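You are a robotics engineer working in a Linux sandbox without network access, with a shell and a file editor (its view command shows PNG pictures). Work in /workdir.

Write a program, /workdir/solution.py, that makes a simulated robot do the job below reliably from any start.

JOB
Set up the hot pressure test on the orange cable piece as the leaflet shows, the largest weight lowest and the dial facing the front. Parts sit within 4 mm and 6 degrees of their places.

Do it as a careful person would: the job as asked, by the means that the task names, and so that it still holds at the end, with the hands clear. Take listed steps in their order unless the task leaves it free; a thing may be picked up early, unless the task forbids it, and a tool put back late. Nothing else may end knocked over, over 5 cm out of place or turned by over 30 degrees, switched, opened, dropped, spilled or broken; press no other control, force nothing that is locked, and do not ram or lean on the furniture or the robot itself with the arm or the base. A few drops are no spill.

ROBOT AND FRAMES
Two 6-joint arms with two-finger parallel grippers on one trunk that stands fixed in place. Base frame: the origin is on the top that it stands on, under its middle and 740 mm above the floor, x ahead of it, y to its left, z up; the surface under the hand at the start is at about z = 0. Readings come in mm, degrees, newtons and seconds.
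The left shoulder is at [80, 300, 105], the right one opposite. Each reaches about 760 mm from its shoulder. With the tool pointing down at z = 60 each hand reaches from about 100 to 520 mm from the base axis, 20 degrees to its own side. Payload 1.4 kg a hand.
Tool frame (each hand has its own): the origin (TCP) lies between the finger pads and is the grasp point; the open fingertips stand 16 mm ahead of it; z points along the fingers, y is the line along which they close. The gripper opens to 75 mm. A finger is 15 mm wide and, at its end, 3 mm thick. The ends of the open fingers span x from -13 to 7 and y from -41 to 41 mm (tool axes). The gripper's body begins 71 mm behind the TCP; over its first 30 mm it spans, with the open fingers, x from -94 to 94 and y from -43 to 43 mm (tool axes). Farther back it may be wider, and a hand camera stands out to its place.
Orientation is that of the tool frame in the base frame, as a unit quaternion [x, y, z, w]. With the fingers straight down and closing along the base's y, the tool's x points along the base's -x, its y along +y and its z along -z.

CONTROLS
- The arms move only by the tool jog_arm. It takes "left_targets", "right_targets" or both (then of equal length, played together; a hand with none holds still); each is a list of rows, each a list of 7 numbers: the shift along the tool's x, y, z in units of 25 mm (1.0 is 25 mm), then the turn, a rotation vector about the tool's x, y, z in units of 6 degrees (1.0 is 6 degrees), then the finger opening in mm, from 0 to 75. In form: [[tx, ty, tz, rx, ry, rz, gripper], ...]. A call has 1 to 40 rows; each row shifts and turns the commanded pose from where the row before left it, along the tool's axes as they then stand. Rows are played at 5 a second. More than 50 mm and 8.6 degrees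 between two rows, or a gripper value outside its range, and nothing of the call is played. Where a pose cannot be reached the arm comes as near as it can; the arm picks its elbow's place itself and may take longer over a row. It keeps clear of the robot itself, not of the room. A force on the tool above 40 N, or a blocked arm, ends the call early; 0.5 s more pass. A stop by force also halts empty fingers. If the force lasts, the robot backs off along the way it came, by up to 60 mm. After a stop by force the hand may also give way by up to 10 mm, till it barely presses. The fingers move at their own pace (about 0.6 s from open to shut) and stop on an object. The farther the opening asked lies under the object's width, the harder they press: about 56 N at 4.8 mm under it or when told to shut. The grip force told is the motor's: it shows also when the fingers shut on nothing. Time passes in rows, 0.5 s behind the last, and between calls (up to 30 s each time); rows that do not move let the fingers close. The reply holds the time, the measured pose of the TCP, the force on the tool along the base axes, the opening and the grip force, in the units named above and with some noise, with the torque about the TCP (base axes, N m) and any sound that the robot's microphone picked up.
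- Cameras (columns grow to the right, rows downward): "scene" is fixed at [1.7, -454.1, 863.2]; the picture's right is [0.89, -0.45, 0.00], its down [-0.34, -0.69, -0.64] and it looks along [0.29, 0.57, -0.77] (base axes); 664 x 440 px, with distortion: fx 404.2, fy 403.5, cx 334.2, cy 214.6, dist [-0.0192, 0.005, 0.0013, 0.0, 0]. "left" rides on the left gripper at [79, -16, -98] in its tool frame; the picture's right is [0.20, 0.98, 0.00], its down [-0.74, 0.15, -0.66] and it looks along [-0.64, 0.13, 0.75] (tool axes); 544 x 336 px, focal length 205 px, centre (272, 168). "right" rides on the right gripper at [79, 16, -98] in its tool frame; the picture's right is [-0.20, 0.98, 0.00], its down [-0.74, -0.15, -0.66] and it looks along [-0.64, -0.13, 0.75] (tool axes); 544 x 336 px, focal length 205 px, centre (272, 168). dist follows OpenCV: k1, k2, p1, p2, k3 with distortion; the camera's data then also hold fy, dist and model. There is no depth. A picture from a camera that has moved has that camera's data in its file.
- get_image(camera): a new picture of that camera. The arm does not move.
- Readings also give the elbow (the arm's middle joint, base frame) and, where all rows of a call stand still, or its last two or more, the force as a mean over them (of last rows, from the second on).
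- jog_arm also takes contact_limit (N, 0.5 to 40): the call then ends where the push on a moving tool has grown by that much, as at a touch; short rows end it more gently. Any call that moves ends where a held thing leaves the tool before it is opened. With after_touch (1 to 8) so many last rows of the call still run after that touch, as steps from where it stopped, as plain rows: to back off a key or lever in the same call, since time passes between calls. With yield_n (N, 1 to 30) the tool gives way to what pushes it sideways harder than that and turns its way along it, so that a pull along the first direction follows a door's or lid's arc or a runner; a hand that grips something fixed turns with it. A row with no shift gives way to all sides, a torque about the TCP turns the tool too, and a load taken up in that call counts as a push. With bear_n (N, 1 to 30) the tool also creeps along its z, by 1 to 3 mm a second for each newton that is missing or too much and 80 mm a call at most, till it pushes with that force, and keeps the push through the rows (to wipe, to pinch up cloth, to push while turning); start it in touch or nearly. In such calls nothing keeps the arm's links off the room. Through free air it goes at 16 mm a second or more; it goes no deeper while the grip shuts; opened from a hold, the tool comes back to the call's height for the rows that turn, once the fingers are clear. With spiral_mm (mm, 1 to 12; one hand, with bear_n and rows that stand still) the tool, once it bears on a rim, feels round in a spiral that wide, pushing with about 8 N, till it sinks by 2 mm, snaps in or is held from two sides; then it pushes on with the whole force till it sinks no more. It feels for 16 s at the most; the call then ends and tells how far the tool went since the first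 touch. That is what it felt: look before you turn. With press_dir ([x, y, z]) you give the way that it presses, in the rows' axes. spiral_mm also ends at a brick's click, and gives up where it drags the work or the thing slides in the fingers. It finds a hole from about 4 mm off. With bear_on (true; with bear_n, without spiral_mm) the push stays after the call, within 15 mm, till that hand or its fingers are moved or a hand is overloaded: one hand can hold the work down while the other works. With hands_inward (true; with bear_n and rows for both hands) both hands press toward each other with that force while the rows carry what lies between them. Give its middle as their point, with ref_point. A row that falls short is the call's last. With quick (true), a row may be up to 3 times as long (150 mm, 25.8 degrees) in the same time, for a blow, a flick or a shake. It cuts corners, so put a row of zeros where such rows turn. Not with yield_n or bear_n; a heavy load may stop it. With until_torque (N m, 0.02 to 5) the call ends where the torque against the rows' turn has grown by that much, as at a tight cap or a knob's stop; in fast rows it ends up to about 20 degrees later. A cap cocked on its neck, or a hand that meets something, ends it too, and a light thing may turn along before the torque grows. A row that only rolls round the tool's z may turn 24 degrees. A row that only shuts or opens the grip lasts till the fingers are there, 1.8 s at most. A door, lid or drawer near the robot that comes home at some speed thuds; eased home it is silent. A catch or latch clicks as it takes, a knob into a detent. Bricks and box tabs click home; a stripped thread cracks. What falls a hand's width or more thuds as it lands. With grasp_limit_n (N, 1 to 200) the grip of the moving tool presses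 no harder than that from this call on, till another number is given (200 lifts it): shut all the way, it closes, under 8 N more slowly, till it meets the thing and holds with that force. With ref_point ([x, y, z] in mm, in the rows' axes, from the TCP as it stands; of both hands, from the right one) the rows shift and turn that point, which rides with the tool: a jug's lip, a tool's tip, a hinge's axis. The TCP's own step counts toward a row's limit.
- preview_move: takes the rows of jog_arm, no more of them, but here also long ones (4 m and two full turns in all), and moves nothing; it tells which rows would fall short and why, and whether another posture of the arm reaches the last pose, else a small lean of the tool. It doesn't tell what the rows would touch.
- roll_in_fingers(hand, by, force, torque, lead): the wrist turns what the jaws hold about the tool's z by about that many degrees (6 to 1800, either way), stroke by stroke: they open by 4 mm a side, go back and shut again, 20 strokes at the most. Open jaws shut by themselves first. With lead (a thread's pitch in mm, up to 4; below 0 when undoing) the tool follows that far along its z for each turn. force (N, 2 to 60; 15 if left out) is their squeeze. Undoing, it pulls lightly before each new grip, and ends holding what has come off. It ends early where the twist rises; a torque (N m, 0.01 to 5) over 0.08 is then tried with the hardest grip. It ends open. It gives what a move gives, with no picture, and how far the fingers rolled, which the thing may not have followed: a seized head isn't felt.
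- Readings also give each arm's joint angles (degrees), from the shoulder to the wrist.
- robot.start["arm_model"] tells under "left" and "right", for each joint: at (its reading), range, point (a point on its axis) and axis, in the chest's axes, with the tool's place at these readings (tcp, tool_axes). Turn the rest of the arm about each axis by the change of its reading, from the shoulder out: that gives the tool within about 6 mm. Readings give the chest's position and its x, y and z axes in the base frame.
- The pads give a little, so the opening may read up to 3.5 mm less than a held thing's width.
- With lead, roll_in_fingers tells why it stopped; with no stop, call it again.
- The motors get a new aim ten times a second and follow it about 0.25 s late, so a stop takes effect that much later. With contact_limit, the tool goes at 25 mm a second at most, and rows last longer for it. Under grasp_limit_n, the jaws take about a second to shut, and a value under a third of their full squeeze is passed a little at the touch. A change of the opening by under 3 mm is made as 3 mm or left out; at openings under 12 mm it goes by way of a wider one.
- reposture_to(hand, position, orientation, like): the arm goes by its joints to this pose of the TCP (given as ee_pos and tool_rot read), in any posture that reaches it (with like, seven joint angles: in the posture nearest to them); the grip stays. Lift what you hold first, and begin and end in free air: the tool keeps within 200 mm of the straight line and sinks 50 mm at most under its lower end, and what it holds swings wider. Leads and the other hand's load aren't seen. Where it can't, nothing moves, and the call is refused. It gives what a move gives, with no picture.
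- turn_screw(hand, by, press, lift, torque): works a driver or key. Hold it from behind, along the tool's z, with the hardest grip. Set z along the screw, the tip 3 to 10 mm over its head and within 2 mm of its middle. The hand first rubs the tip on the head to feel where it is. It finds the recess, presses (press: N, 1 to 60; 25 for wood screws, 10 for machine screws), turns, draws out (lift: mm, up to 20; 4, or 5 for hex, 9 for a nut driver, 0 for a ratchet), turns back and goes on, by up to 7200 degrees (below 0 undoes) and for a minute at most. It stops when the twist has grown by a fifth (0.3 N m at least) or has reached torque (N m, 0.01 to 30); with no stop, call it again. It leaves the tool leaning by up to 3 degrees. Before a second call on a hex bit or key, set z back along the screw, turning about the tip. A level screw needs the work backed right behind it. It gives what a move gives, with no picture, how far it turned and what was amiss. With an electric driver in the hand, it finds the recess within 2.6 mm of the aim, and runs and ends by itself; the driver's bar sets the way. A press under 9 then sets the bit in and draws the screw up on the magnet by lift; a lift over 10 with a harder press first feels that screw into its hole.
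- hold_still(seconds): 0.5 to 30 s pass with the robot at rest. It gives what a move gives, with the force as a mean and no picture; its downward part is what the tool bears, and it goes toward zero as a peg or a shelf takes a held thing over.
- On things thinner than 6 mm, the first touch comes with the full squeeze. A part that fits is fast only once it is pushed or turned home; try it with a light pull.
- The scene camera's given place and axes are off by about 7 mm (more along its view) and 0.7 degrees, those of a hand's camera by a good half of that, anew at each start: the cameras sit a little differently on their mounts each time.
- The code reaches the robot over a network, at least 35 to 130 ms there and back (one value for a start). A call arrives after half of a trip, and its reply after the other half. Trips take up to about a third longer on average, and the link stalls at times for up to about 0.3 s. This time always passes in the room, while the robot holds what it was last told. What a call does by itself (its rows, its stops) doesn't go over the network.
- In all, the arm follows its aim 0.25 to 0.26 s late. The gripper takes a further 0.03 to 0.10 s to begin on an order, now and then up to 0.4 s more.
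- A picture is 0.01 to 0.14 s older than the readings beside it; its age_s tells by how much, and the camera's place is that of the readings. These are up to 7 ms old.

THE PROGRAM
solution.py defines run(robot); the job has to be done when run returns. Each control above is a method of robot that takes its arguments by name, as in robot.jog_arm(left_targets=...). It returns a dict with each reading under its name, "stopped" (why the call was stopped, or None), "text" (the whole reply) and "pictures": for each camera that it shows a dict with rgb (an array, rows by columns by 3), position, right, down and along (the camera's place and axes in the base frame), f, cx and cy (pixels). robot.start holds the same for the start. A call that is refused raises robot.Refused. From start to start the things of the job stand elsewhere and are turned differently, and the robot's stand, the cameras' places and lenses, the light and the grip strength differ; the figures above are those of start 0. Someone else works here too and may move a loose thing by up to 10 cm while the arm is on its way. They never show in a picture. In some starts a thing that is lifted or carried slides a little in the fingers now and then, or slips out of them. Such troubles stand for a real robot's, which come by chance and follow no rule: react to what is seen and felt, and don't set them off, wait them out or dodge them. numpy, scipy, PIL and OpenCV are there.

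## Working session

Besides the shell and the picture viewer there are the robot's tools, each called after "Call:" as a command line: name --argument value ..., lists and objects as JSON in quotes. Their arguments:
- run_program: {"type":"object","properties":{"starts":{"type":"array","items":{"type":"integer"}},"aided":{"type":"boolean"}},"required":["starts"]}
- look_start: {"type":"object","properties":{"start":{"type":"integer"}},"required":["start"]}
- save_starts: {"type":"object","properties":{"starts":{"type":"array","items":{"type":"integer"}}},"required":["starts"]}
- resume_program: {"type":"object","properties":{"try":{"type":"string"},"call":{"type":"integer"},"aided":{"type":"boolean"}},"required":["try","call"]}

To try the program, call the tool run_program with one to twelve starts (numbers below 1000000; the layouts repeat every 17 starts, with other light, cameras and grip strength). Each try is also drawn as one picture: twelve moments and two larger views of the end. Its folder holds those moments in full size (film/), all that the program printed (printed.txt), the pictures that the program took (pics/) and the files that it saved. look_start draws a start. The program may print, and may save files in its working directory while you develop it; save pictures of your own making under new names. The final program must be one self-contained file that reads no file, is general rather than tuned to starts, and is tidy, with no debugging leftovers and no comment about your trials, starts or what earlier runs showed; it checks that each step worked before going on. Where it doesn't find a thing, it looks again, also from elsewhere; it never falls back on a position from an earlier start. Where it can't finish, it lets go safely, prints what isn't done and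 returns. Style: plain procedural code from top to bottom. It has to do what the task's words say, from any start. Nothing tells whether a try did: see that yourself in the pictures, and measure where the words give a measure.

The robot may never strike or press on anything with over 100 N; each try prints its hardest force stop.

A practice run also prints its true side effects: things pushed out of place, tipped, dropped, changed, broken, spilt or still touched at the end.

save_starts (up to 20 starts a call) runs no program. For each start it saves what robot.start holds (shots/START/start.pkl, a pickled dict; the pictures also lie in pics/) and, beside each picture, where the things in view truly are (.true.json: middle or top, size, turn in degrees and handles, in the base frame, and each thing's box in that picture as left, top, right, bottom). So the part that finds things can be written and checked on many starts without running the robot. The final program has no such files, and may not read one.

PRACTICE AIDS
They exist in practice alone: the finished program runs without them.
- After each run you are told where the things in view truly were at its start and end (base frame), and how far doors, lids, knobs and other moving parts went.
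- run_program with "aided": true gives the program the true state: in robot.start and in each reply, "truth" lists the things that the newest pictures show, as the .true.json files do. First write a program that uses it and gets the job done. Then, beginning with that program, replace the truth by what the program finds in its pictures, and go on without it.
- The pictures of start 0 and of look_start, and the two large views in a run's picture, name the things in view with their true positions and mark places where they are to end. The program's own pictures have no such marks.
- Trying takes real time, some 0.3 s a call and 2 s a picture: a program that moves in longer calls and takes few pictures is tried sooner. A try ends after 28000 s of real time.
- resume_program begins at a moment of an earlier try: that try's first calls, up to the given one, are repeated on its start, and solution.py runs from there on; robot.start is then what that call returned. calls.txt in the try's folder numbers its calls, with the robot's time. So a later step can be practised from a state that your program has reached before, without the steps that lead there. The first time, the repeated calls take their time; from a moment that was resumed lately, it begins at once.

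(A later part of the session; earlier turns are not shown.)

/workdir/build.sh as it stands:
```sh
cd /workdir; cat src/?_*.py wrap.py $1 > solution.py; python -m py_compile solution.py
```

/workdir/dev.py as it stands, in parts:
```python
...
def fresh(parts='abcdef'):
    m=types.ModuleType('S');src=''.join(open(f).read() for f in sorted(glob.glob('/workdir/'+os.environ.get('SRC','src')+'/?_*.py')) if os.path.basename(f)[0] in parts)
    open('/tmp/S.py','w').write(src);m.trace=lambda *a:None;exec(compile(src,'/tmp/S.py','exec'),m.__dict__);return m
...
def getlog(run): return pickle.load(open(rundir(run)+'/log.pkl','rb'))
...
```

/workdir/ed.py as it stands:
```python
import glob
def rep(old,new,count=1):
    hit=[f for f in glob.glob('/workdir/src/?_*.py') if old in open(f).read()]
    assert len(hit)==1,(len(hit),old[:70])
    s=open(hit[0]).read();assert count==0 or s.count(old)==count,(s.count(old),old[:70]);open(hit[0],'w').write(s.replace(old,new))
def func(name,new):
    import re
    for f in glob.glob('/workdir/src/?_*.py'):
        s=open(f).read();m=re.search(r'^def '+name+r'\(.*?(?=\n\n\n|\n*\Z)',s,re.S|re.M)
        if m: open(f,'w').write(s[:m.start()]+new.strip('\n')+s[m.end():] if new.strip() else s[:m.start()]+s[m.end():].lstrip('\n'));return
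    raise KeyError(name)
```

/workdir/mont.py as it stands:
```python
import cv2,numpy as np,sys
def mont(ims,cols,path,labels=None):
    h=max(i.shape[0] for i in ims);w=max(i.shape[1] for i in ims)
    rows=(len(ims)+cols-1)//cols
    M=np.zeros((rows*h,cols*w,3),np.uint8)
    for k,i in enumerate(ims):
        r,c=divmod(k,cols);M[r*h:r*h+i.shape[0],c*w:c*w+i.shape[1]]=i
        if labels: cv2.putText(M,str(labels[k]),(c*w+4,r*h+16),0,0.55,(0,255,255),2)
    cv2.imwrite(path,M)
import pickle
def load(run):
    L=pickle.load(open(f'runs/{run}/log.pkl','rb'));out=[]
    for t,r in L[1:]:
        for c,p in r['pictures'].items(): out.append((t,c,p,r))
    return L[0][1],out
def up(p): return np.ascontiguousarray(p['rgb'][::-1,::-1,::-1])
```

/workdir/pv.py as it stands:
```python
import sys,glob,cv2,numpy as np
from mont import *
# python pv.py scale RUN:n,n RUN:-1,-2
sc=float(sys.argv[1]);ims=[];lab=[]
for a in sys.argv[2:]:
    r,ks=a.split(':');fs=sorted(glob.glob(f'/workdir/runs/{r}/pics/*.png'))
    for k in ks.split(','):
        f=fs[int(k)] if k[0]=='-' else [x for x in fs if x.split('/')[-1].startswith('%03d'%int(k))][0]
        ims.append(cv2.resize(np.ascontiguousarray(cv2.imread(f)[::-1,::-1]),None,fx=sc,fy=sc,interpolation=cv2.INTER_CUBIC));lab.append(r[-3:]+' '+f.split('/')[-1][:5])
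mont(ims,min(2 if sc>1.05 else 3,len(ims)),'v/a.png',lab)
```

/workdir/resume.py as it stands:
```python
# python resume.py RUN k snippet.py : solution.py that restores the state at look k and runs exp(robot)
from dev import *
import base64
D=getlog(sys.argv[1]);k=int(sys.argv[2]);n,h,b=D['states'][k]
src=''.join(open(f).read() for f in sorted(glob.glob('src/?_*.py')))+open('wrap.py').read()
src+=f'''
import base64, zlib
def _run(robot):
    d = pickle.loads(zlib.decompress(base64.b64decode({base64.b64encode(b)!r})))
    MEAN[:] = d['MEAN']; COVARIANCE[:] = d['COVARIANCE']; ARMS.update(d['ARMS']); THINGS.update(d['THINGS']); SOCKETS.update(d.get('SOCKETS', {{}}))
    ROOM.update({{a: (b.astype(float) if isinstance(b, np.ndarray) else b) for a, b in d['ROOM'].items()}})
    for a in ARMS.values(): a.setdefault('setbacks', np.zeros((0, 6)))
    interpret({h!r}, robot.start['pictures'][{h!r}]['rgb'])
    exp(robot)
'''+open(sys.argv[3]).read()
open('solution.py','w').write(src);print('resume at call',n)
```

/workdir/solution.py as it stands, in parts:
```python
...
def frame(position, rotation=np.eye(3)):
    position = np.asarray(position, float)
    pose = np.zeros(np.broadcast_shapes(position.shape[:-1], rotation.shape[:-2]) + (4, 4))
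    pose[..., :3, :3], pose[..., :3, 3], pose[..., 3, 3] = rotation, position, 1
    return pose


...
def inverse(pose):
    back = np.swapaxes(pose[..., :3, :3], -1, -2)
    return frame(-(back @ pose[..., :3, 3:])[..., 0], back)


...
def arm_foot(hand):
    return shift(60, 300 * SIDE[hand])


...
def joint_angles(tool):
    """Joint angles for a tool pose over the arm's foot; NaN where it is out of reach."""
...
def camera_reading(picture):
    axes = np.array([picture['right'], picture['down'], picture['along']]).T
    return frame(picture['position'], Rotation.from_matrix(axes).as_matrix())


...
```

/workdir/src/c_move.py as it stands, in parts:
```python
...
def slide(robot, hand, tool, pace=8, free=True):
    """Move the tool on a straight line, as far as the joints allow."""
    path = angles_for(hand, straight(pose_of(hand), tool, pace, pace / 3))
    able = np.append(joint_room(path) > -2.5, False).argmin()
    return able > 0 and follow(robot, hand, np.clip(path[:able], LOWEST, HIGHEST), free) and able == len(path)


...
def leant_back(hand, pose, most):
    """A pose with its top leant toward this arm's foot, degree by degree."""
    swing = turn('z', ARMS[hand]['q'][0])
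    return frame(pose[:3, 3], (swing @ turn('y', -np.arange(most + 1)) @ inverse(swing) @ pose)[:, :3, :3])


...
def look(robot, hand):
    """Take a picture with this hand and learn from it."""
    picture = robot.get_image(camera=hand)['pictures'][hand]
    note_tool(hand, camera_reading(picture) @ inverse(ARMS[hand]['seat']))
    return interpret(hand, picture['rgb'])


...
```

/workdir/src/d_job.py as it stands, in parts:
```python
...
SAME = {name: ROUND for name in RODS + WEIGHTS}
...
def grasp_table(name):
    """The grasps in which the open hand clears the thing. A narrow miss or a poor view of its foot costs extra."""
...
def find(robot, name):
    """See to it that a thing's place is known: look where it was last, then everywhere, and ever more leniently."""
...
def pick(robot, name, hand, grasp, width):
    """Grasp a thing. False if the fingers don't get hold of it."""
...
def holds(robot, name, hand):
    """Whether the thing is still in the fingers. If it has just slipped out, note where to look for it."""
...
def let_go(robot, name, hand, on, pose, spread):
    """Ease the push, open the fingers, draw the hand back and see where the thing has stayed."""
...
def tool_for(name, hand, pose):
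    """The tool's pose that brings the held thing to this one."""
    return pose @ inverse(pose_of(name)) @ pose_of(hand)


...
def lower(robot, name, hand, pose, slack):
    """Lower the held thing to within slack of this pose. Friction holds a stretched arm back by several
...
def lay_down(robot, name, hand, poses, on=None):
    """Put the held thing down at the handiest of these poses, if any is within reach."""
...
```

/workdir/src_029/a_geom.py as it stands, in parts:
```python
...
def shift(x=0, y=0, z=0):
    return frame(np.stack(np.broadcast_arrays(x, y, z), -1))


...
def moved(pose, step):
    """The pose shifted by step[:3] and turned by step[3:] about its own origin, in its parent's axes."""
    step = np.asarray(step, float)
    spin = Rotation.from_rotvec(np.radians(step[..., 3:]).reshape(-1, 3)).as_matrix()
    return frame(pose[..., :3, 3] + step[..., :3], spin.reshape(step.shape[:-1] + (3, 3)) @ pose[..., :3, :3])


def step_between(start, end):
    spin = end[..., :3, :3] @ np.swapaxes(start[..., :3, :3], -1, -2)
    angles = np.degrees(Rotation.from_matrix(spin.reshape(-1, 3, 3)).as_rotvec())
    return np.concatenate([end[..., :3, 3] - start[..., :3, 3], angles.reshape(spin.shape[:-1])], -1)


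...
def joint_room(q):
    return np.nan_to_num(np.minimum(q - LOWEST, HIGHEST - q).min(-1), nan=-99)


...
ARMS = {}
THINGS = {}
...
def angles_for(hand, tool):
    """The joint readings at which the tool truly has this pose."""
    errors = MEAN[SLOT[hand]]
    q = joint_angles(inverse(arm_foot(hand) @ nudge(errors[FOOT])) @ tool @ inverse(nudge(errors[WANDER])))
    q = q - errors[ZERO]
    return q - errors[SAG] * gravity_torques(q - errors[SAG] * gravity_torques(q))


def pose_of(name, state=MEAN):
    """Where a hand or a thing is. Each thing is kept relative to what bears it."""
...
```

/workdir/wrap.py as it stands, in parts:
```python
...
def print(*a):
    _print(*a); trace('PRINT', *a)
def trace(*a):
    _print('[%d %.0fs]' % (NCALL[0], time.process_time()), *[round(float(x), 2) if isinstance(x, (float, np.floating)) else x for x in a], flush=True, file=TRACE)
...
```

View /workdir/v/b.png

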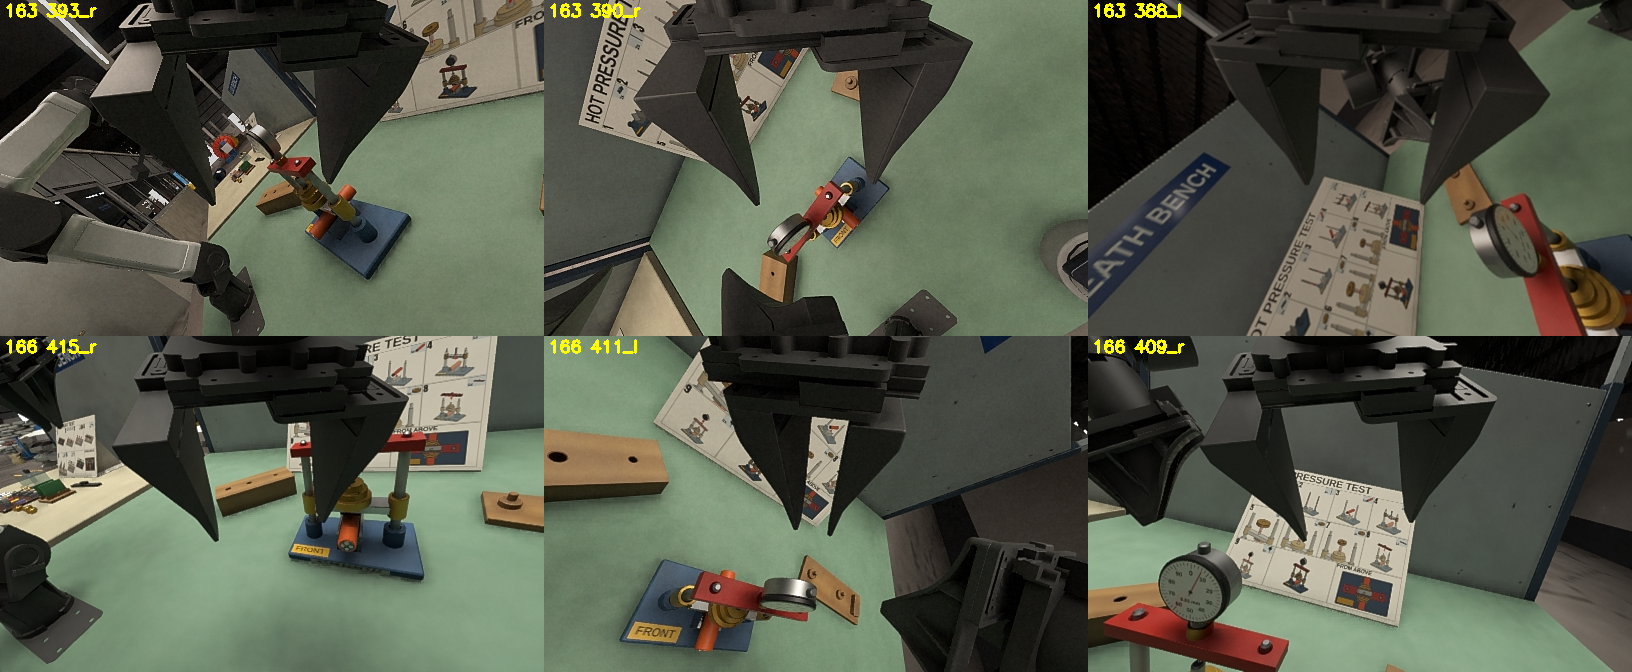

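View /workdir/v/a.png

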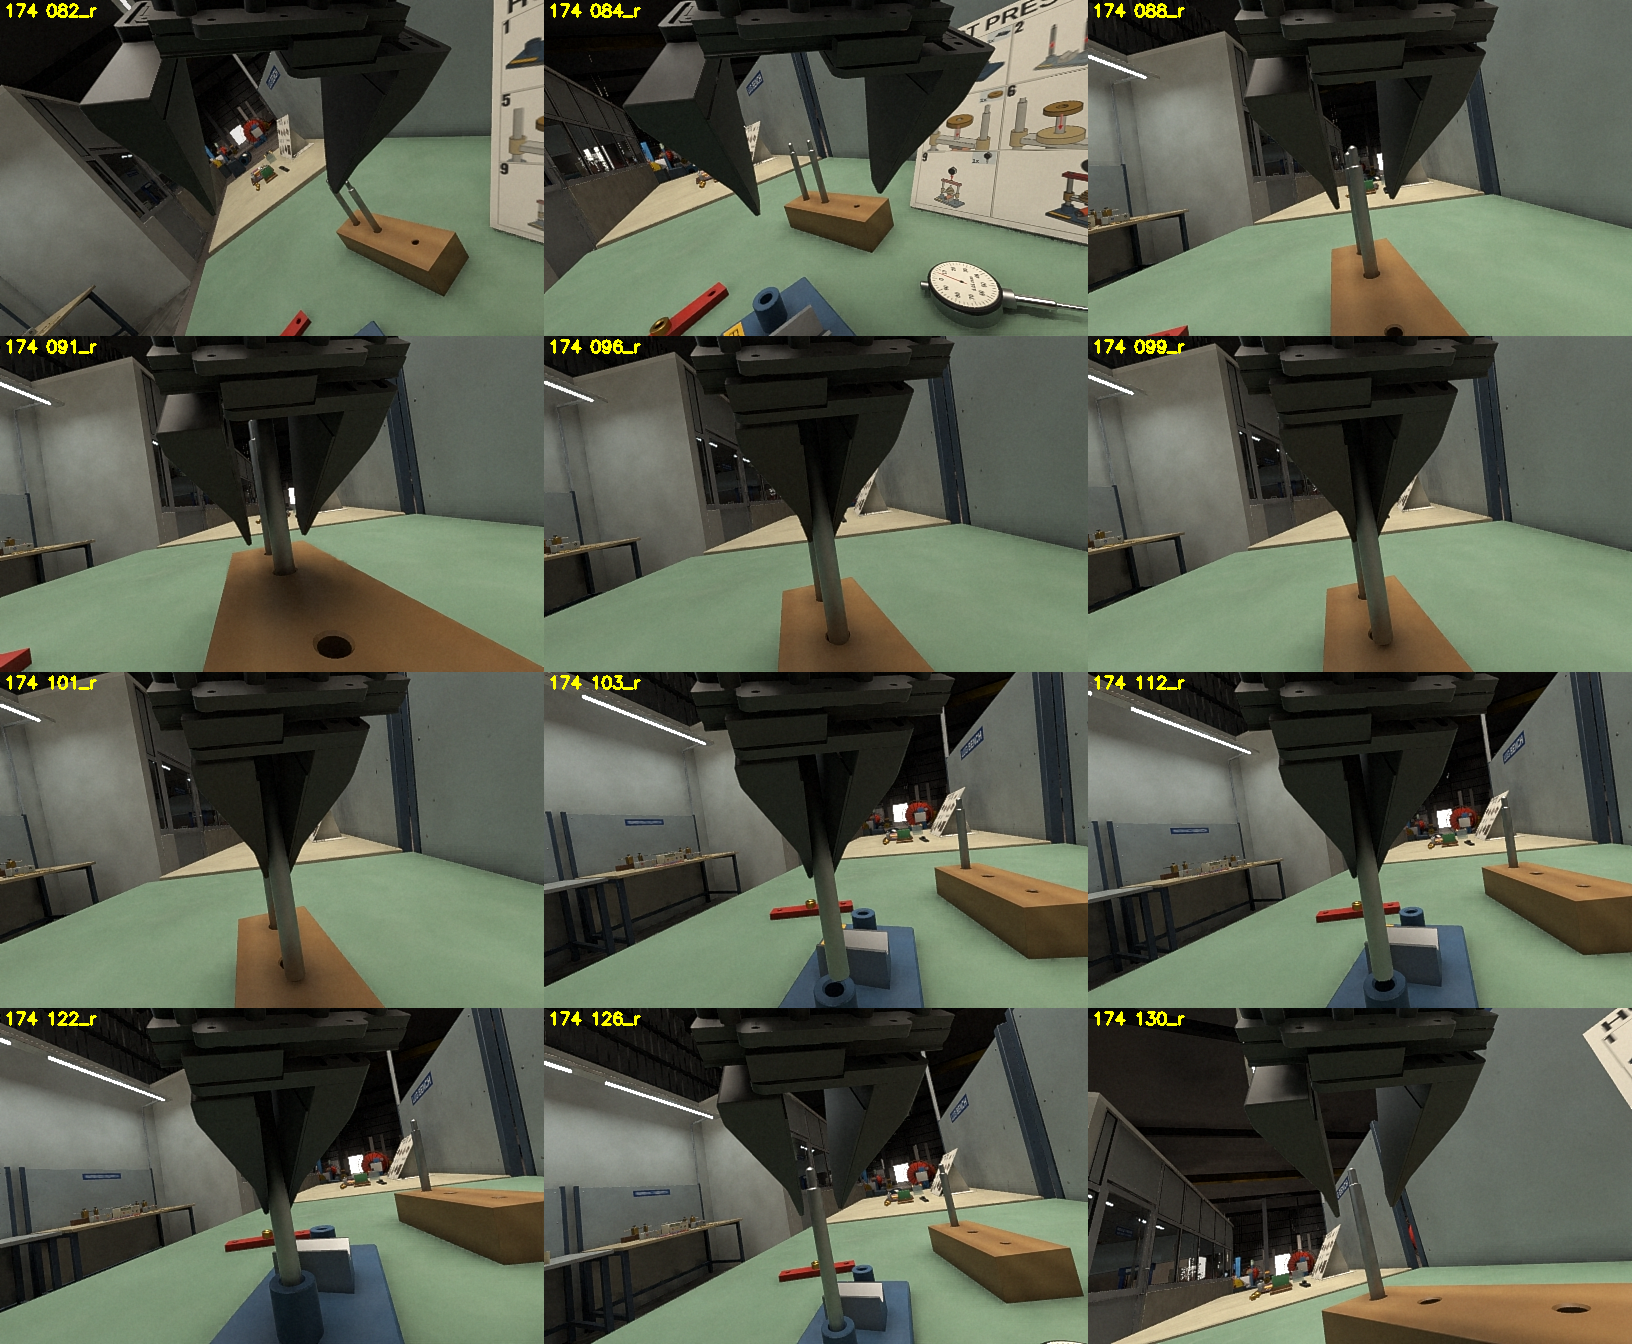

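```bash
cd /workdir; python pv.py 1 030_start174:130,138,143,145,147,150,429,433,438,441,443,445; for k in 091 096 099 101 130 138 143 145 147 150 438 441 443; do cat runs/030_start174/pics/${k}_*.json | cut -c1-150; echo; done
```

```text
{"position": [526.1, -169.6, 80.9], "right": [-0.1089, 0.9777, 0.1795], "down": [0.0516, -0.1748, 0.9832], "along": [0.9927, 0.1164, -0.0314], "f": 20

{"position": [524.7, -170.6, 124.5], "right": [-0.1104, 0.9776, 0.1792], "down": [0.077, -0.1714, 0.9822], "along": [0.9909, 0.1223, -0.0564], "f": 20

{"position": [521.2, -171.6, 130.4], "right": [-0.1056, 0.9787, 0.1757], "down": [0.1018, -0.1651, 0.981], "along": [0.9891, 0.1216, -0.0823], "f": 20

{"position": [518.0, -172.2, 133.6], "right": [-0.1015, 0.9799, 0.1718], "down": [0.1302, -0.1582, 0.9788], "along": [0.9863, 0.1216, -0.1115], "f": 2

{"position": [527.9, -75.0, 70.9], "right": [0.3272, 0.922, 0.2067], "down": [-0.3714, -0.0756, 0.9254], "along": [0.8689, -0.3795, 0.3178], "f": 205.

{"position": [593.7, -95.8, 37.5], "right": [0.3323, 0.9235, 0.1913], "down": [-0.3572, -0.0645, 0.9319], "along": [0.873, -0.3779, 0.3085], "f": 205.

{"position": [580.6, -100.4, 57.9], "right": [0.3367, 0.933, 0.1272], "down": [-0.2611, -0.0374, 0.9646], "along": [0.9047, -0.358, 0.231], "f": 205.1

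{"position": [569.1, -103.4, 73.3], "right": [0.3357, 0.9393, 0.071], "down": [-0.1716, -0.0132, 0.985], "along": [0.9263, -0.3429, 0.1568], "f": 205.

{"position": [559.6, -105.2, 86.6], "right": [0.3353, 0.9417, 0.0266], "down": [-0.0953, 0.0059, 0.9955], "along": [0.9373, -0.3363, 0.0918], "f": 205

{"position": [442.0, -89.7, 80.9], "right": [-0.5952, 0.7852, 0.1711], "down": [-0.0213, -0.2283, 0.9734], "along": [0.8033, 0.5757, 0.1526], "f": 205

{"position": [489.2, 206.8, 129.5], "right": [0.5192, 0.8351, -0.1815], "down": [0.2644, 0.0451, 0.9634], "along": [0.8126, -0.5483, -0.1974], "f": 20

{"position": [363.0, 215.1, 200.1], "right": [0.5676, 0.821, -0.0615], "down": [0.2756, -0.119, 0.9539], "along": [0.7757, -0.5585, -0.2939], "f": 205

{"position": [429.6, 173.6, 318.9], "right": [-0.8739, 0.2904, -0.3897], "down": [0.1582, 0.9282, 0.3369], "along": [0.4596, 0.2328, -0.857], "f": 205
```

View /workdir/v/a.png

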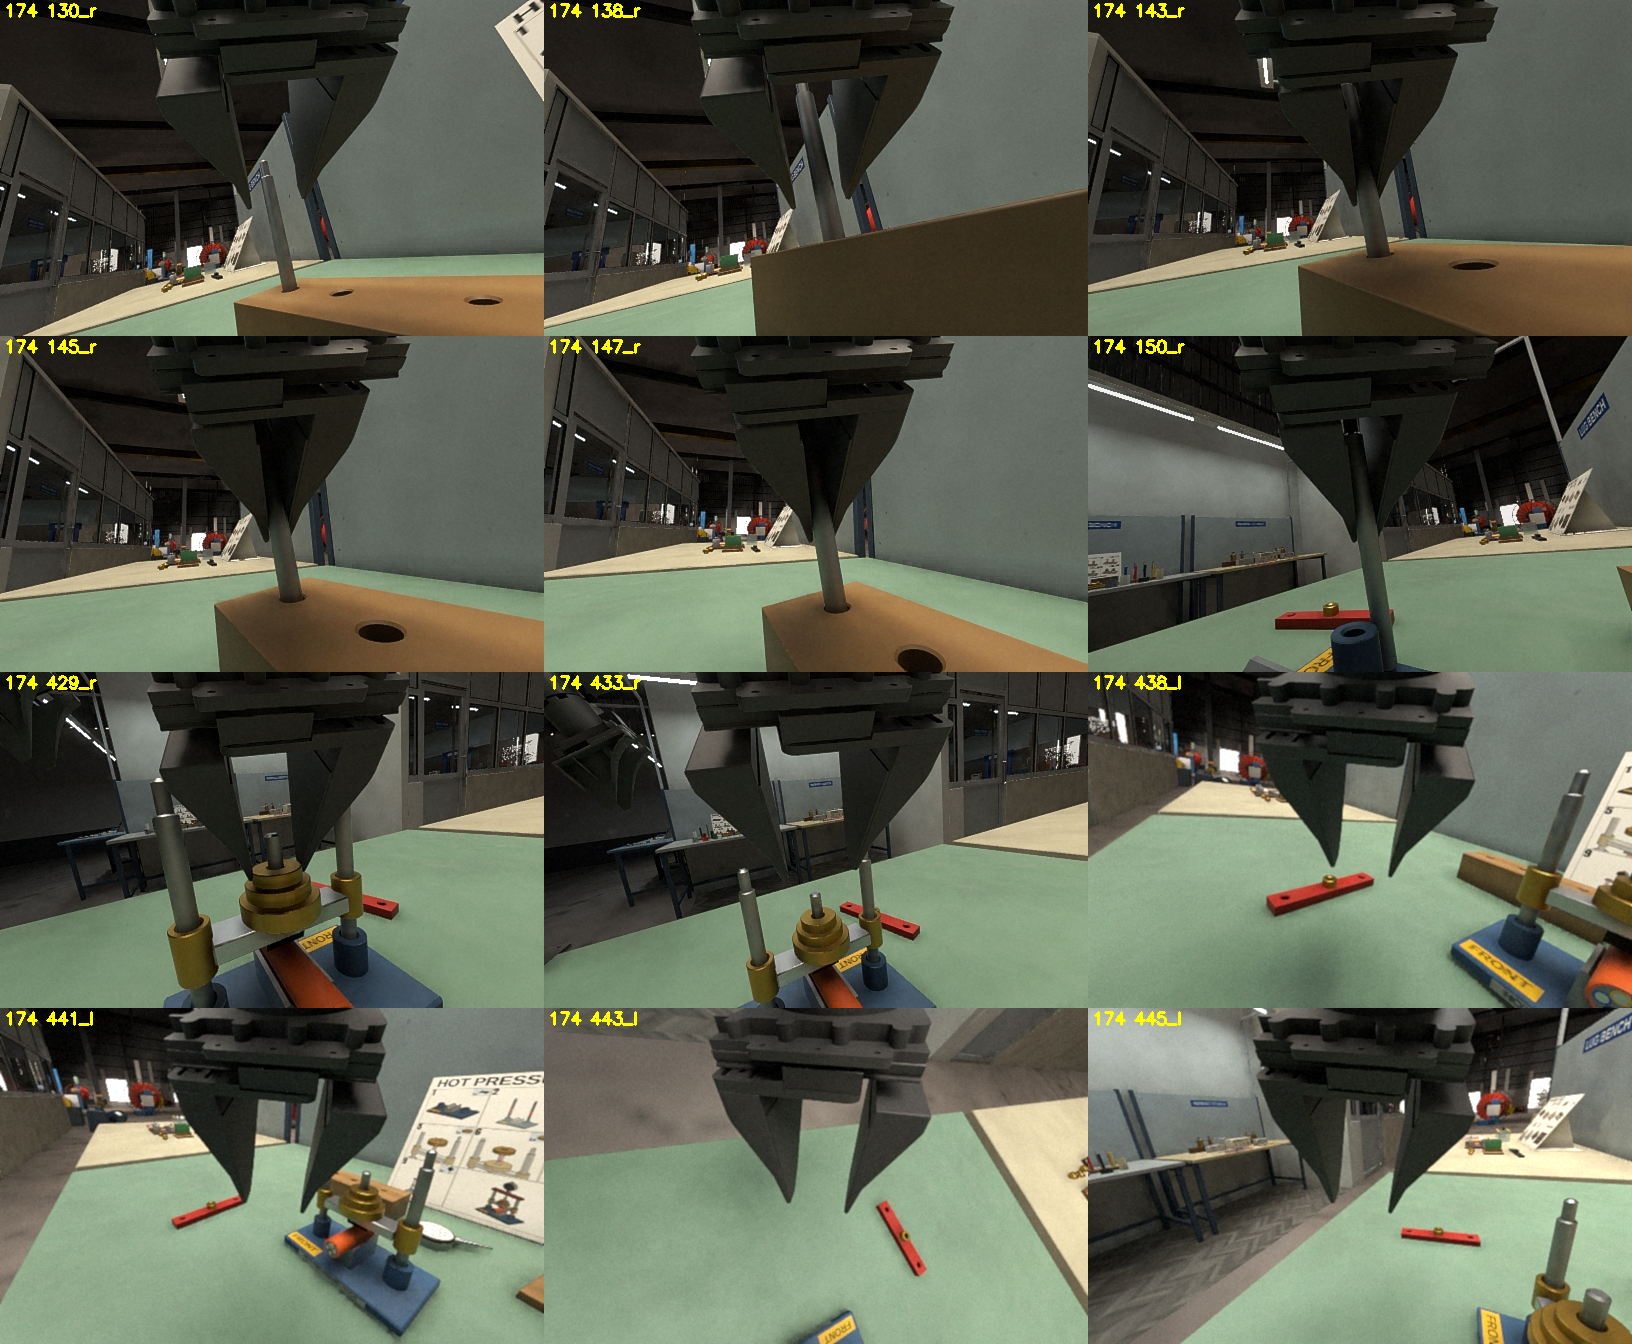

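```bash
cd /workdir; export OMP_NUM_THREADS=1; cp solution.py final_030.py; cat > t60.py <<'EOF'
from dev import *
import json
S=fresh()
def cam(k):
    f=glob.glob('runs/030_start174/pics/%03d_r*.json'%k)[0];return S.camera_reading(json.load(open(f)))
T0=S.frame([398.4,-296.3,120.3],S.Rotation.from_quat([0.003,1,0.003,-0.012]).as_matrix())
seat=S.inverse(T0)@S.camera_reading(json.load(open('start0/pics/000_right.json')))
for k in (88,91,96,99,101,130,138,143,145,147,150):
    T=cam(k)@S.inverse(seat);print(k,T[:3,3],T[:3,2],S.joint_angles(S.inverse(S.arm_foot('right'))@T))
EOF
python t60.py; sed -n 68,122p runs/030_start174/calls.txt | awk '{printf "%s:%s%s ", $1,$2,($4=="get_image"?"*":"")}'; bash build.sh
```

```text
88 [ 594.64 -165.35  124.09] [ 0.72  0.21 -0.67] [13.49 29.45 78.42 23.87  1.97  0.69]
91 [ 651.35 -153.64   73.6 ] [ 0.71  0.2  -0.67] [13.36 45.79 62.92 23.42  1.82  0.58]
96 [ 649.63 -153.91  114.04] [ 0.7   0.2  -0.69] [13.27 46.91 50.92 35.73  2.25  0.4 ]
99 [ 645.83 -155.02  116.67] [ 0.68  0.2  -0.71] [13.26 47.66 48.15 39.25  2.23  0.38]
101 [ 642.17 -155.63  116.18] [ 0.66  0.2  -0.73] [13.28 48.78 45.32 42.64  2.24  0.36]
130 [ 639.27 -122.12  107.96] [ 0.9  -0.24 -0.37] [ 25.49  38.55  80.63  -1.67 -36.88  18.44]
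138 [ 705.53 -142.75   73.35] [ 0.89 -0.24 -0.38] [ 20.61  54.42  60.26   2.23 -32.77  15.54]
143 [ 696.11 -144.92   83.8 ] [ 0.85 -0.25 -0.46] [ 20.56  54.77  53.04  15.07 -31.96  15.36]
145 [ 687.02 -146.09   89.71] [ 0.81 -0.25 -0.53] [ 20.58  56.86  44.31  27.13 -31.26  15.33]
147 [ 678.65 -147.13   94.73] [ 0.77 -0.26 -0.59] [ 20.64  60.65  33.22  39.1  -30.79  15.61]
150 [543.25 -15.61  96.89] [ 0.62  0.58 -0.53] [27.12 27.88 93.57  1.28 13.71 -8.83]
68:218.6 69:219.6 70:221.2 71:223.5 72:223.6* 73:225.6 74:225.7* 75:227.6 76:227.7* 77:233.4 78:233.6* 79:235.4 80:236.4 81:237.4 82:238.5 83:239.5 84:240.5 85:241.6 86:241.7* 87:243.6 88:244.6 89:245.6 90:247.4 91:249.3 92:250.9 93:252.7 94:254.8 95:254.9* 96:256.6 97:258.2 98:261.1 99:261.1* 100:264.2 101:269.5 102:269.6* 103:272.6 104:274.2 105:275.3 106:276.3 107:277.3 108:278.3 109:278.4* 110:280.0 111:281.1 112:282.7 113:284.9 114:285.1* 115:287.7 116:287.9* 117:290.9 118:291.0* 119:297.4 120:297.5* 121:300.1 122:300.2* 
```

Call:
run_program --starts '[174]' --aided false

```text
start 174: the program ran to its end; ended at 814 s after 441 calls; force stops 0; side effects: none; picture: runs/031_start174/film.png
truly, at the start (base frame, mm): guide rod middle [695.0, -137.0, 83.0], turned -166.0 degrees; guide rod middle [647.0, -149.0, 83.0], turned -166.0 degrees; cable test piece middle [133.0, -101.0, 31.0], turned -103.0 degrees; load yoke middle [77.0, 81.0, 37.0], turned 171.0 degrees; large ring weight middle [247.0, 19.0, 6.0], turned -155.0 degrees; medium ring weight middle [342.0, 58.0, 5.0], turned 139.0 degrees; small ring weight middle [146.0, 135.0, 4.0], turned -174.0 degrees; gauge bridge middle [621.0, 105.0, 11.0], turned -73.0 degrees; dent gauge middle [418.0, -156.0, 10.0],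 turned -59.0 degrees; leaflet middle [366.0, -373.0, 133.0], turned -176.0 degrees; plywood yoke rest middle [219.0, -121.0, 17.0], turned 167.0 degrees; pressure rig base middle [480.0, 0.0, 22.0], turned 180.0 degrees; drilled plywood holder middle [637.0, -151.0, 24.0], turned -166.0 degrees
truly, at the end (base frame, mm): guide rod middle [535.0, 0.0, 91.0], turned -120.0 degrees; guide rod middle [425.0, 0.0, 91.0], turned -149.0 degrees; cable test piece middle [480.0, -1.0, 46.0], turned 90.0 degrees; load yoke middle [480.0, 0.0, 94.0], turned 0.0 degrees; large ring weight middle [481.0, 0.0, 86.0], turned -43.0 degrees; medium ring weight middle [480.0, 1.0, 97.0], turned 92.0 degrees; small ring weight middle [481.0, 0.0, 106.0], turned -171.0 degrees; gauge bridge middle [480.0, 0.0, 160.0], turned 0.0 degrees; dent gauge middle [480.0, 0.0, 185.0], turned 179.0 degrees; leaflet middle [366.0, -373.0, 133.0], turned -176.0 degrees; pressure rig base middle [480.0, 0.0, 22.0], turned -180.0 degrees; plywood yoke rest middle [219.0, -121.0, 17.0], turned 167.0 degrees; drilled plywood holder middle [635.0, -152.0, 24.0], turned -166.0 degrees
The right arm stopped: stopped in row 5 (right hand): the held thing left the tool; the commanded pose is now the measured one
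The yoke slipped out of the fingers.
The right arm stopped: stopped in row 5 (right hand): the held thing left the tool; the commanded pose is now the measured one
The gauge slipped out of the fingers.
The test is set up.
```

```bash
cd /workdir; export OMP_NUM_THREADS=1; grep -v "   look" runs/031_start174/trace.txt | sed -n 1,40p | cut -c1-190; cat > t61.py <<'EOF'
from dev import *
S=fresh()
# all lifts: the jog after a closing grip
for d in sorted(glob.glob('runs/0[23][0-9]_start*')):
    if not os.path.exists(d+'/log.pkl') or int(d[5:8])<24: continue
    st=int(d.split('start')[1])
    if st%17 not in (4,): continue
    D=pickle.load(open(d+'/log.pkl','rb'));L=D['log'];print(d);n=0
    for i,(f,k,r,c) in enumerate(L):
        for h in ('left','right'):
            t=k.get(h+'_targets')
            if f=='jog_arm' and t and t[0][6]==0 and not np.abs(np.array(t)[:,:6]).max()>1e-6 and n<2:
                n+=1
                for f2,k2,r2,c2 in L[i:i+7]:
                    if f2=='jog_arm' and h+'_targets' in k2:
                        q=S.joint_angles(S.inverse(S.arm_foot(h))@S.frame(r2[h+'_ee_pos'],S.Rotation.from_quat(r2[h+'_tool_rot']).as_matrix()))
                        print('  ',c2,len(k2[h+'_targets']),np.array(r2[h+'_ee_pos']),'pitch %.1f'%(q[1:4].sum()-90),np.round(q),np.array(r2[h+'_wrist_force']),np.array(r2[h+'_torque']))
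                print()
EOF
python t61.py
```

```text
[20 11s] found [] -79.93
[20 13s] direct inner rod 151 105.95
[20 13s] plan inner rod right 12 base lean 50.4
[23 13s] pick inner rod off [ 0.6  0.4 -0.   0.2  0.1 -0.1] to go [ 58.   14.9 -48.    0.2   0.1  -0.3]
[26 14s] pick inner rod off [ 1.   0.7  0.   0.3  0.1 -0. ] to go [ 0.3 -0.4 -1.9  0.2  0.3 -0.2]
[27 14s] gap 11.1 12
[33 16s] insert inner rod merit 26.78 [0. 0.]
[35 17s] over [-5.7 -6.9 10.8 -1.9  1.9  0. ]
[41 17s] over [-0.9 -1.4  8.2 -0.4  0.4 -0.1]
[44 17s]    lag [0.6 0.5 1.8] [ 0.7 -0.4 -0.8]
[45 17s]    lag [0.9 0.4 2.4] [1.  0.1 0.5]
[46 18s] down [ 0.5  0.3  1.9  0.4 -0.6 -0.1] [1.  0.1 0.5]
[50 19s] seated? inner rod [ 0.7  0.2 -1.   0.1 -0.4 -0.1]
[50 19s] seated? inner rod [ 0.7  0.2 -1.   0.1 -0.4 -0.1]
[50 20s] direct outer rod 85 97.05
[50 20s] plan outer rod right 12 base lean 60.26
[53 20s] pick outer rod off [ 0.1 -0.   0.   0.   0.1 -0. ] to go [ 62.5  15.5 -47.4  -1.2   1.2  -0.3]
[60 21s] pick outer rod off [-0.   0.1  0.1  0.  -0.1  0. ] to go [-0.9 -0.5 -3.1 -0.1  0.1  0.1]
[62 21s] gap 10.9 12
[68 22s] insert outer rod merit 25.95 [0. 0.]
[71 24s] watch [  33.4 -134.1  263.8] [ 0.8 -0.5 -0.4]
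[72 24s] over [-8.4 -5.2 12.1 -1.3  2.5 -0.1]
[80 26s] over [-1.5 -1.6  7.8 -0.2  0.4 -0. ]
[85 26s]    lag [1.  0.3 4. ] [ 0.   0.3 -0.5]
[86 26s]    entered [ 0.9 -0.   3.9]
[87 26s]    lag [1.1 0.1 6. ] [-0.4  0.2 -0.2]
[88 26s]    lag [1.2 0.3 0.7] [ 0.3 -0.2  1.3]
[90 27s] down [ 0.6 -0.  -0.4  0.1 -0.6 -0.1] [ 0.3 -0.2  1.3]
[94 28s] seated? outer rod [ 1.1 -0.2 -0.4  0.4 -0.  -0. ]
[94 28s] seated? outer rod [ 1.1 -0.2 -0.4  0.4 -0.  -0. ]
[94 30s] direct cable 27 96.35
[94 30s] plan cable right 22 base lean 15.28
[98 32s] pick cable off [ 1.1  0.8 -0.2 -0.2  0.   0. ] to go [ -2.4 -13.4 -53.5  -1.1   1.9  -0.6]
[103 32s] pick cable off [ 1.   0.8 -0.1 -0.1  0.  -0. ] to go [-0.2  1.5  1.7  0.1  0.2 -0.2]
[106 32s] gap 21.1 22
[108 33s]       strayed yoke [18.  0.  0.] 11.36 -4.43 0.69
[108 33s] insert cable merit 19.04 [0. 0.]
[111 34s] over [-0.7 -1.2 28.3  0.2 -0.1 -0.6]
[114 35s] over [ 1.1 -1.9 10.  -0.   0.2 -0.1]
[119 35s]    lag [ 0.9 -0.1  2.5] [-0.6  0.7  0.2]
runs/025_start106
   36 4 [ 652.9 -152.6   76.2] pitch 41.6 [13. 46. 63. 23.  2.  1.] [0.5 1.  0.4] [-0.03  0.08 -0.01]
   37 8 [ 650.8 -153.6  118.1] pitch 43.0 [13. 47. 51. 36.  2.  1.] [-0.7 -0.5 -1.9] [ 0.01 -0.02  0.01]
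   39 3 [ 648.1 -153.8  118.7] pitch 44.2 [13. 47. 48. 38.  2.  1.] [-4.5 -0.5 -2. ] [ 0.03 -0.02  0.  ]
   41 3 [ 645.2 -154.7  119. ] pitch 45.4 [13. 48. 47. 41.  2.  1.] [-4.7 -1.3 -1.8] [ 0.03 -0.04  0.  ]

   75 4 [ 704.2 -141.9   98.3] pitch 26.5 [ 21.  53.  58.   6. -33.  16.] [-1.7 -0.2  0.2] [-0.02  0.03 -0.01]
   76 8 [ 703.  -141.7  133.2] pitch 28.3 [ 21.  53.  48.  17. -33.  16.] [-1.6 -1.1 -1.9] [ 0.01 -0.05  0.01]
   78 4 [ 701.2 -141.7  140.7] pitch 30.0 [ 21.  55.  42.  23. -33.  16.] [-5.7 -1.7 -2.3] [ 0.   -0.03  0.01]
   80 3 [ 700.2 -142.1  140.6] pitch 31.9 [ 21.  57.  37.  28. -33.  16.] [-3.  -1.8 -1.5] [0.   0.   0.02]

runs/026_start123
   30 4 [ 651.7 -153.8   75.7] pitch 41.5 [13. 45. 64. 23.  2.  1.] [ 1.9  0.2 -0.6] [-0.03  0.02  0.  ]
   31 8 [ 649.2 -154.7  118. ] pitch 42.9 [13. 46. 52. 35.  2.  1.] [-1.9  0.1 -2.4] [ 0.   -0.08  0.  ]
   33 3 [ 645.4 -155.9  118.6] pitch 44.6 [13. 47. 49. 38.  3.  1.] [-4.3  0.7 -2.2] [0.02 0.   0.02]
   35 3 [ 641.5 -157.4  118.5] pitch 45.9 [13. 47. 48. 41.  2.  1.] [-4.2 -1.2 -2.6] [ 0.   -0.06  0.  ]

   63 4 [ 698.1 -141.4   75.6] pitch 37.2 [ 20.  59.  44.  24. -29.  21.] [-2.9 -1.1  0.6] [ 0.07  0.   -0.01]
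   64 8 [ 695.  -142.3  111.8] pitch 39.5 [ 20.  66.  21.  43. -29.  21.] [ 5.   2.2 -1.4] [-0.04  0.08  0.01]
   68 27 [533.2  -8.9 121.9] pitch 39.9 [ 24.  31.  80.  18.  31. -18.] [ 3.9  1.4 -1. ] [ 0.02  0.03 -0.01]

runs/027_start123
   10 4 [ 698.2 -142.3   75.6] pitch 37.2 [ 20.  59.  44.  24. -29.  21.] [-2.6 -0.5  0.1] [-0.02  0.04  0.01]
   11 8 [ 695.  -144.   104.2] pitch 40.4 [ 20.  67.  20.  44. -29.  21.] [ 4.2  1.  -1. ] [-0.01  0.11 -0.03]
   13 4 [ 694.6 -143.2  113.6] pitch 39.8 [ 20.  67.  17.  46. -28.  21.] [-0.4 -0.1 -2.5] [ 0.06 -0.07  0.  ]
   15 3 [ 693.9 -142.6  120.8] pitch 38.0 [ 20.  61.  30.  38. -28.  21.] [-6.8 -2.4 -3.9] [ 0.03 -0.1  -0.01]

runs/028_start140
   26 4 [ 652.3 -152.    71.8] pitch 42.4 [14. 46. 62. 24.  2.  0.] [ 0.7 -0.7  0. ] [-0.01 -0.03 -0.01]
   27 8 [ 649.3 -153.5  115.5] pitch 44.0 [13. 48. 49. 37.  2.  0.] [-6.1 -1.3 -3. ] [ 0.01 -0.01  0.03]
   29 3 [ 646.2 -154.3  115.9] pitch 45.7 [13. 49. 46. 41.  2.  0.] [-4.1 -1.3 -1.9] [ 0.03 -0.03 -0.03]
   31 3 [ 642.8 -154.5  117.4] pitch 47.1 [14. 50. 43. 44.  2.  0.] [-4.8 -1.5 -1.8] [ 0.   -0.06 -0.01]

   58 4 [ 703.6 -142.5   95.4] pitch 26.5 [ 21.  53.  59.   5. -33.  15.] [-1.3 -0.6  0.5] [ 0.03 -0.01 -0.02]
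   59 8 [ 703.5 -142.1  130.4] pitch 28.3 [ 21.  54.  48.  17. -33.  15.] [-2.2 -0.7 -2.7] [ 0.06 -0.08 -0.04]
   61 4 [ 702.5 -142.2  136.1] pitch 29.5 [ 21.  54.  44.  21. -33.  15.] [-4.8 -2.3 -1.8] [ 0.   -0.09 -0.03]
   63 3 [ 702.  -142.3  137.6] pitch 31.0 [ 21.  56.  39.  25. -33.  15.] [-5.  -1.7 -2.5] [ 0.02 -0.05 -0.01]

runs/029_start157
   50 4 [ 651.7 -151.9   76.5] pitch 41.3 [13. 45. 64. 22.  2.  1.] [-3.2 -1.9  0. ] [ 0.   -0.06  0.01]
   51 8 [ 649.3 -152.   118.2] pitch 42.7 [13. 46. 52. 35.  2.  1.] [-7.5 -2.2 -3.3] [ 0.03 -0.06 -0.02]
   53 3 [ 645.4 -152.8  120.5] pitch 44.2 [14. 47. 49. 38.  2.  1.] [-7.1 -2.5 -3.3] [ 0.01 -0.07  0.03]
   55 3 [ 641.3 -154.1  119.5] pitch 45.7 [13. 47. 48. 41.  2.  1.] [-5.4 -0.9 -2.9] [ 0.01 -0.07  0.  ]

   85 4 [ 696.4 -142.   100.2] pitch 32.2 [13. 50. 55. 17.  2.  1.] [1.8 0.7 0.6] [ 0.    0.13 -0.01]
   86 8 [ 694.7 -142.2  140.7] pitch 33.7 [13. 53. 40. 31.  2.  1.] [-4.7 -0.5 -2.8] [ 0.04 -0.04  0.01]
   88 3 [ 693.1 -142.3  143. ] pitch 34.6 [13. 54. 37. 34.  2.  1.] [-5.2 -2.4 -2. ] [ 0.06 -0.04  0.01]
   90 3 [ 691.6 -142.5  143.3] pitch 35.8 [13. 56. 33. 37.  2.  1.] [1.3 0.4 0.8] [0.01 0.06 0.  ]

runs/031_start174
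   27 4 [ 652.3 -154.2   76.6] pitch 41.2 [13. 45. 64. 22.  2.  0.] [-2.1 -1.   1.7] [-0.03  0.03  0.  ]
   28 8 [ 650.4 -154.7  118.1] pitch 42.5 [13. 46. 53. 34.  2.  0.] [-4.7 -1.  -2.9] [ 0.04 -0.1  -0.03]
   30 3 [ 646.  -155.3  119.5] pitch 44.1 [13. 46. 50. 37.  2.  0.] [-4.6 -0.9 -3.1] [-0.01 -0.05  0.  ]
   32 3 [ 641.8 -156.   120.2] pitch 45.6 [13. 47. 48. 40.  2.  0.] [-4.2 -2.1 -2.2] [-0.03 -0.02  0.02]

   62 4 [ 702.1 -140.9   97.7] pitch 31.3 [13. 52. 54. 16.  2.  0.] [0.6 0.6 1. ] [-0.03  0.04 -0.02]
   63 8 [ 699.9 -141.   138.7] pitch 32.9 [13. 54. 39. 30.  2.  1.] [-3.5 -1.5 -2. ] [-0.01 -0.07  0.01]
   65 3 [ 698.1 -140.4  140.6] pitch 34.0 [13. 55. 35. 33.  2.  0.] [ 0.8 -0.3 -1.4] [ 0.01 -0.02  0.04]
   67 3 [ 695.4 -142.5  141.1] pitch 35.4 [13. 57. 31. 37.  2.  1.] [ 0.3  0.5 -0.2] [0.03 0.06 0.01]
```

```bash
cd /workdir; export OMP_NUM_THREADS=1; grep -n "^\[50 " runs/031_start174/trace.txt | cut -c1-100; grep -c . runs/031_start174/calls.txt
cat > e.py <<'EOF'
from ed import *
func('lift_to','''
def lift_to(robot, name, hand, height):
    """Lift the held thing straight up until it is seen at this height, even if it slides in the fingers.

    A loaded arm lags and droops, so aim beyond by as much as it did. Where its reach ends, lean the thing back."""
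    start, beyond, limit = pose_of(hand), np.zeros(6), np.array([5, 5, 15, 3, 3, 3])
    for most in (0, 0, 5, 10):
        lag = height - pose_of(name)[2, 3]
        if lag < 6 or not holds(robot, name, hand):
            break
        goal = shift(z=pose_of(hand)[2, 3] + lag - start[2, 3]) @ start
        poses = leant_back(hand, moved(goal, beyond) @ inverse(pose_of(hand)) @ pose_of(name), most)
        tools = tool_for(name, hand, poses)
        slide(robot, hand, tools[np.argmax(joint_room(angles_for(hand, tools)) > 0)], free=False)
        beyond += np.clip(step_between(pose_of(hand), goal), -limit, limit)
        trace('   lift', step_between(goal, pose_of(hand)), ARMS[hand]['force'])  # dev
        if holds(robot, name, hand):
            look(robot, hand)
''')
EOF
python e.py
cat > x_lift.py <<'EOF'
def old_lift(robot, name, hand, height):
    for most in (0, 5, 10):
        if pose_of(name)[2, 3] > height - 6 or not holds(robot, name, hand):
            break
        poses = leant_back(hand, shift(z=height - pose_of(name)[2, 3]) @ pose_of(name), most)
        tools = tool_for(name, hand, poses)
        slide(robot, hand, tools[np.argmax(joint_room(angles_for(hand, tools)) > 0)], free=False)
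        if holds(robot, name, hand):
            look(robot, hand)
def holder_truth():
    for n,k,r,c in LOG[::-1]:
        for t in r.get('truth') or []:
            if 'holder' in t['name']: return np.round(t['centre'],1), round(t['yaw'],1)
def exp(robot):
    name,hand='outer rod','right'
    bad=np.array([0.89,-0.24,-0.38])
    for trial,(height,dirn) in enumerate([(75,bad)]*6):
        if not find(robot,name) or THINGS[name]['on']!='holder': print('lost');break
        ARMS[hand]['setbacks']=np.zeros((0,6))
        pose=pose_of(name)
        opts=[s@g for s in SAME[name] for g,w,c in grasp_table(name)]
        g=min(opts,key=lambda g:np.linalg.norm((pose@g)[:3,2]-dirn)*100+abs((pose@g)[2,3]-6-height+6)+50*((pose@g)[2,0]>0))
        if not pick(robot,name,hand,g,12): print('no pick');continue
        origin=pose_of(name);t0=pose_of(hand)
        (lift_to if trial%2==0 else old_lift)(robot,name,hand,origin[2,3]+52)
        print(trial,'new' if trial%2==0 else 'old',np.round(t0[:3,3]),np.round(t0[:3,2],2),'rod',step_between(origin,pose_of(name)),'tool',step_between(t0,pose_of(hand)),holder_truth())
        if pose_of(name)[2,3]<origin[2,3]+36:
            lower(robot,name,hand,origin,2);let_go(robot,name,hand,'holder',origin,[1,1,1,1,1,1])
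        else: lay_down(robot,name,hand,origin[None],'holder')
        print('   back',THINGS[name]['on'],holder_truth())
EOF
python - <<'EOF'
from dev import *
D=getlog('031_start174');print([(k,s[0],s[1]) for k,s in enumerate(D['states']) if 44<s[0]<56])
EOF
```

```text
31:[50 19s]    look 18 r bas+79/225 hol+98/122 bri+93/71 gau+98/17 out+81/54 inn+79/105
32:[50 19s] seated? inner rod [ 0.7  0.2 -1.   0.1 -0.4 -0.1]
33:[50 19s] seated? inner rod [ 0.7  0.2 -1.   0.1 -0.4 -0.1]
34:[50 20s] direct outer rod 85 97.05
35:[50 20s] plan outer rod right 12 base lean 60.26
441
[(17, 46, 'right'), (18, 50, 'right'), (19, 53, 'right')]
```

```bash
cd /workdir; export OMP_NUM_THREADS=1; python resume.py 031_start174 18 x_lift.py
```

```text
resume at call 50
```

Call:
resume_program --try "031_start174" --call 50 --aided true

```text
start 174: the program ran to its end; ended at 238 s after 88 calls; force stops 0; side effects: dent rod0 is still touched; picture: runs/032_start174/film.png
truly, at the start (base frame, mm): guide rod middle [695.0, -137.0, 83.0], turned -166.0 degrees; guide rod middle [647.0, -149.0, 83.0], turned -166.0 degrees; cable test piece middle [133.0, -101.0, 31.0], turned -103.0 degrees; load yoke middle [77.0, 81.0, 37.0], turned 171.0 degrees; large ring weight middle [247.0, 19.0, 6.0], turned -155.0 degrees; medium ring weight middle [342.0, 58.0, 5.0], turned 139.0 degrees; small ring weight middle [146.0, 135.0, 4.0], turned -174.0 degrees; gauge bridge middle [621.0, 105.0, 11.0], turned -73.0 degrees; dent gauge middle [418.0, -156.0, 10.0], turned -59.0 degrees; leaflet middle [366.0, -373.0, 133.0], turned -176.0 degrees; plywood yoke rest middle [219.0, -121.0, 17.0], turned 167.0 degrees; pressure rig base middle [480.0, 0.0, 22.0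], turned 180.0 degrees; drilled plywood holder middle [637.0, -151.0, 24.0], turned -166.0 degrees
truly, at the end (base frame, mm): guide rod middle [703.0, -135.0, 132.0], turned -179.0 degrees; guide rod middle [425.0, 0.0, 91.0], turned -150.0 degrees; cable test piece middle [133.0, -101.0, 31.0], turned -103.0 degrees; load yoke middle [77.0, 81.0, 37.0], turned 171.0 degrees; large ring weight middle [247.0, 19.0, 6.0], turned -155.0 degrees; medium ring weight middle [342.0, 58.0, 5.0], turned 139.0 degrees; small ring weight middle [146.0, 135.0, 4.0], turned -174.0 degrees; gauge bridge middle [621.0, 105.0, 11.0], turned -73.0 degrees; dent gauge middle [418.0, -156.0, 10.0], turned -59.0 degrees; drilled plywood holder middle [620.0, -155.0, 24.0], turned -171.0 degrees; pressure rig base middle [480.0, 0.0, 22.0], turned -180.0 degrees; leaflet middle [366.0, -373.0, 133.0], turned -176.0 degrees
0 new [ 699. -136.   82.] [ 0.9 -0.2 -0.3] rod [ 1.5 -0.4 52.9 -0.4 -0.6  0. ] tool [ 0.7  0.9 52.9 -0.1 -0.2  0. ] (array([ 633., -153.,   24.]), -166.0)
   back holder (array([ 638., -151.,   24.]), -165.0)
1 old [ 700. -136.   82.] [ 0.9 -0.2 -0.3] rod [-21.1  -7.8  41.3  -4.1   4.8   1.3] tool [-15.1  -1.3  41.1  -3.   10.7   1. ] (array([ 620., -155.,   24.]), -171.0)
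   back right (array([ 620., -155.,   24.]), -171.0)
lost
```

```bash
cd /workdir; export OMP_NUM_THREADS=1; grep "lift" runs/032_start174/trace.txt; python - <<'EOF'
s=open('x_lift.py').read()
s=s.replace("[(75,bad)]*6","[(75,bad),(75,np.array([.87,-.24,-.5])),(100,bad),(75,np.array([.75,.2,-.6])),(75,bad),(75,np.array([.95,-.26,-.17])),(100,np.array([.75,.2,-.6])),(75,bad)]")
s=s.replace("(lift_to if trial%2==0 else old_lift)","lift_to").replace("'new' if trial%2==0 else 'old',","")
open('x_lift.py','w').write(s)
EOF
python resume.py 031_start174 18 x_lift.py
```

```text
[12 3s]    lift [ -1.5   1.2 -20.4  -0.5   2.    0.3] [-0.1  0.6 -3.3]
[14 3s]    lift [-0.2 -0.7 -7.8 -0.3  0.7 -0.1] [ 0.9  0.  -2.3]
[16 4s]    lift [ 0.7  1.5  0.6 -0.  -0.2 -0. ] [-4.9 -2.  -3.4]
[69 10s]    lift [-0.2 -0.6 -2.4 -0.2  0.7 -0. ] [-4.2 -1.8 -1.6]
[78 11s]    lift [-0.   0.4  2.   0.1 -0.  -0.1] [-3.8 -1.7 -2.5]
[87 12s]    lift [ 0.3 -0.4 -0.9 -0.   0.4  0.1] [-4.8 -1.4 -2.1]
resume at call 50
```

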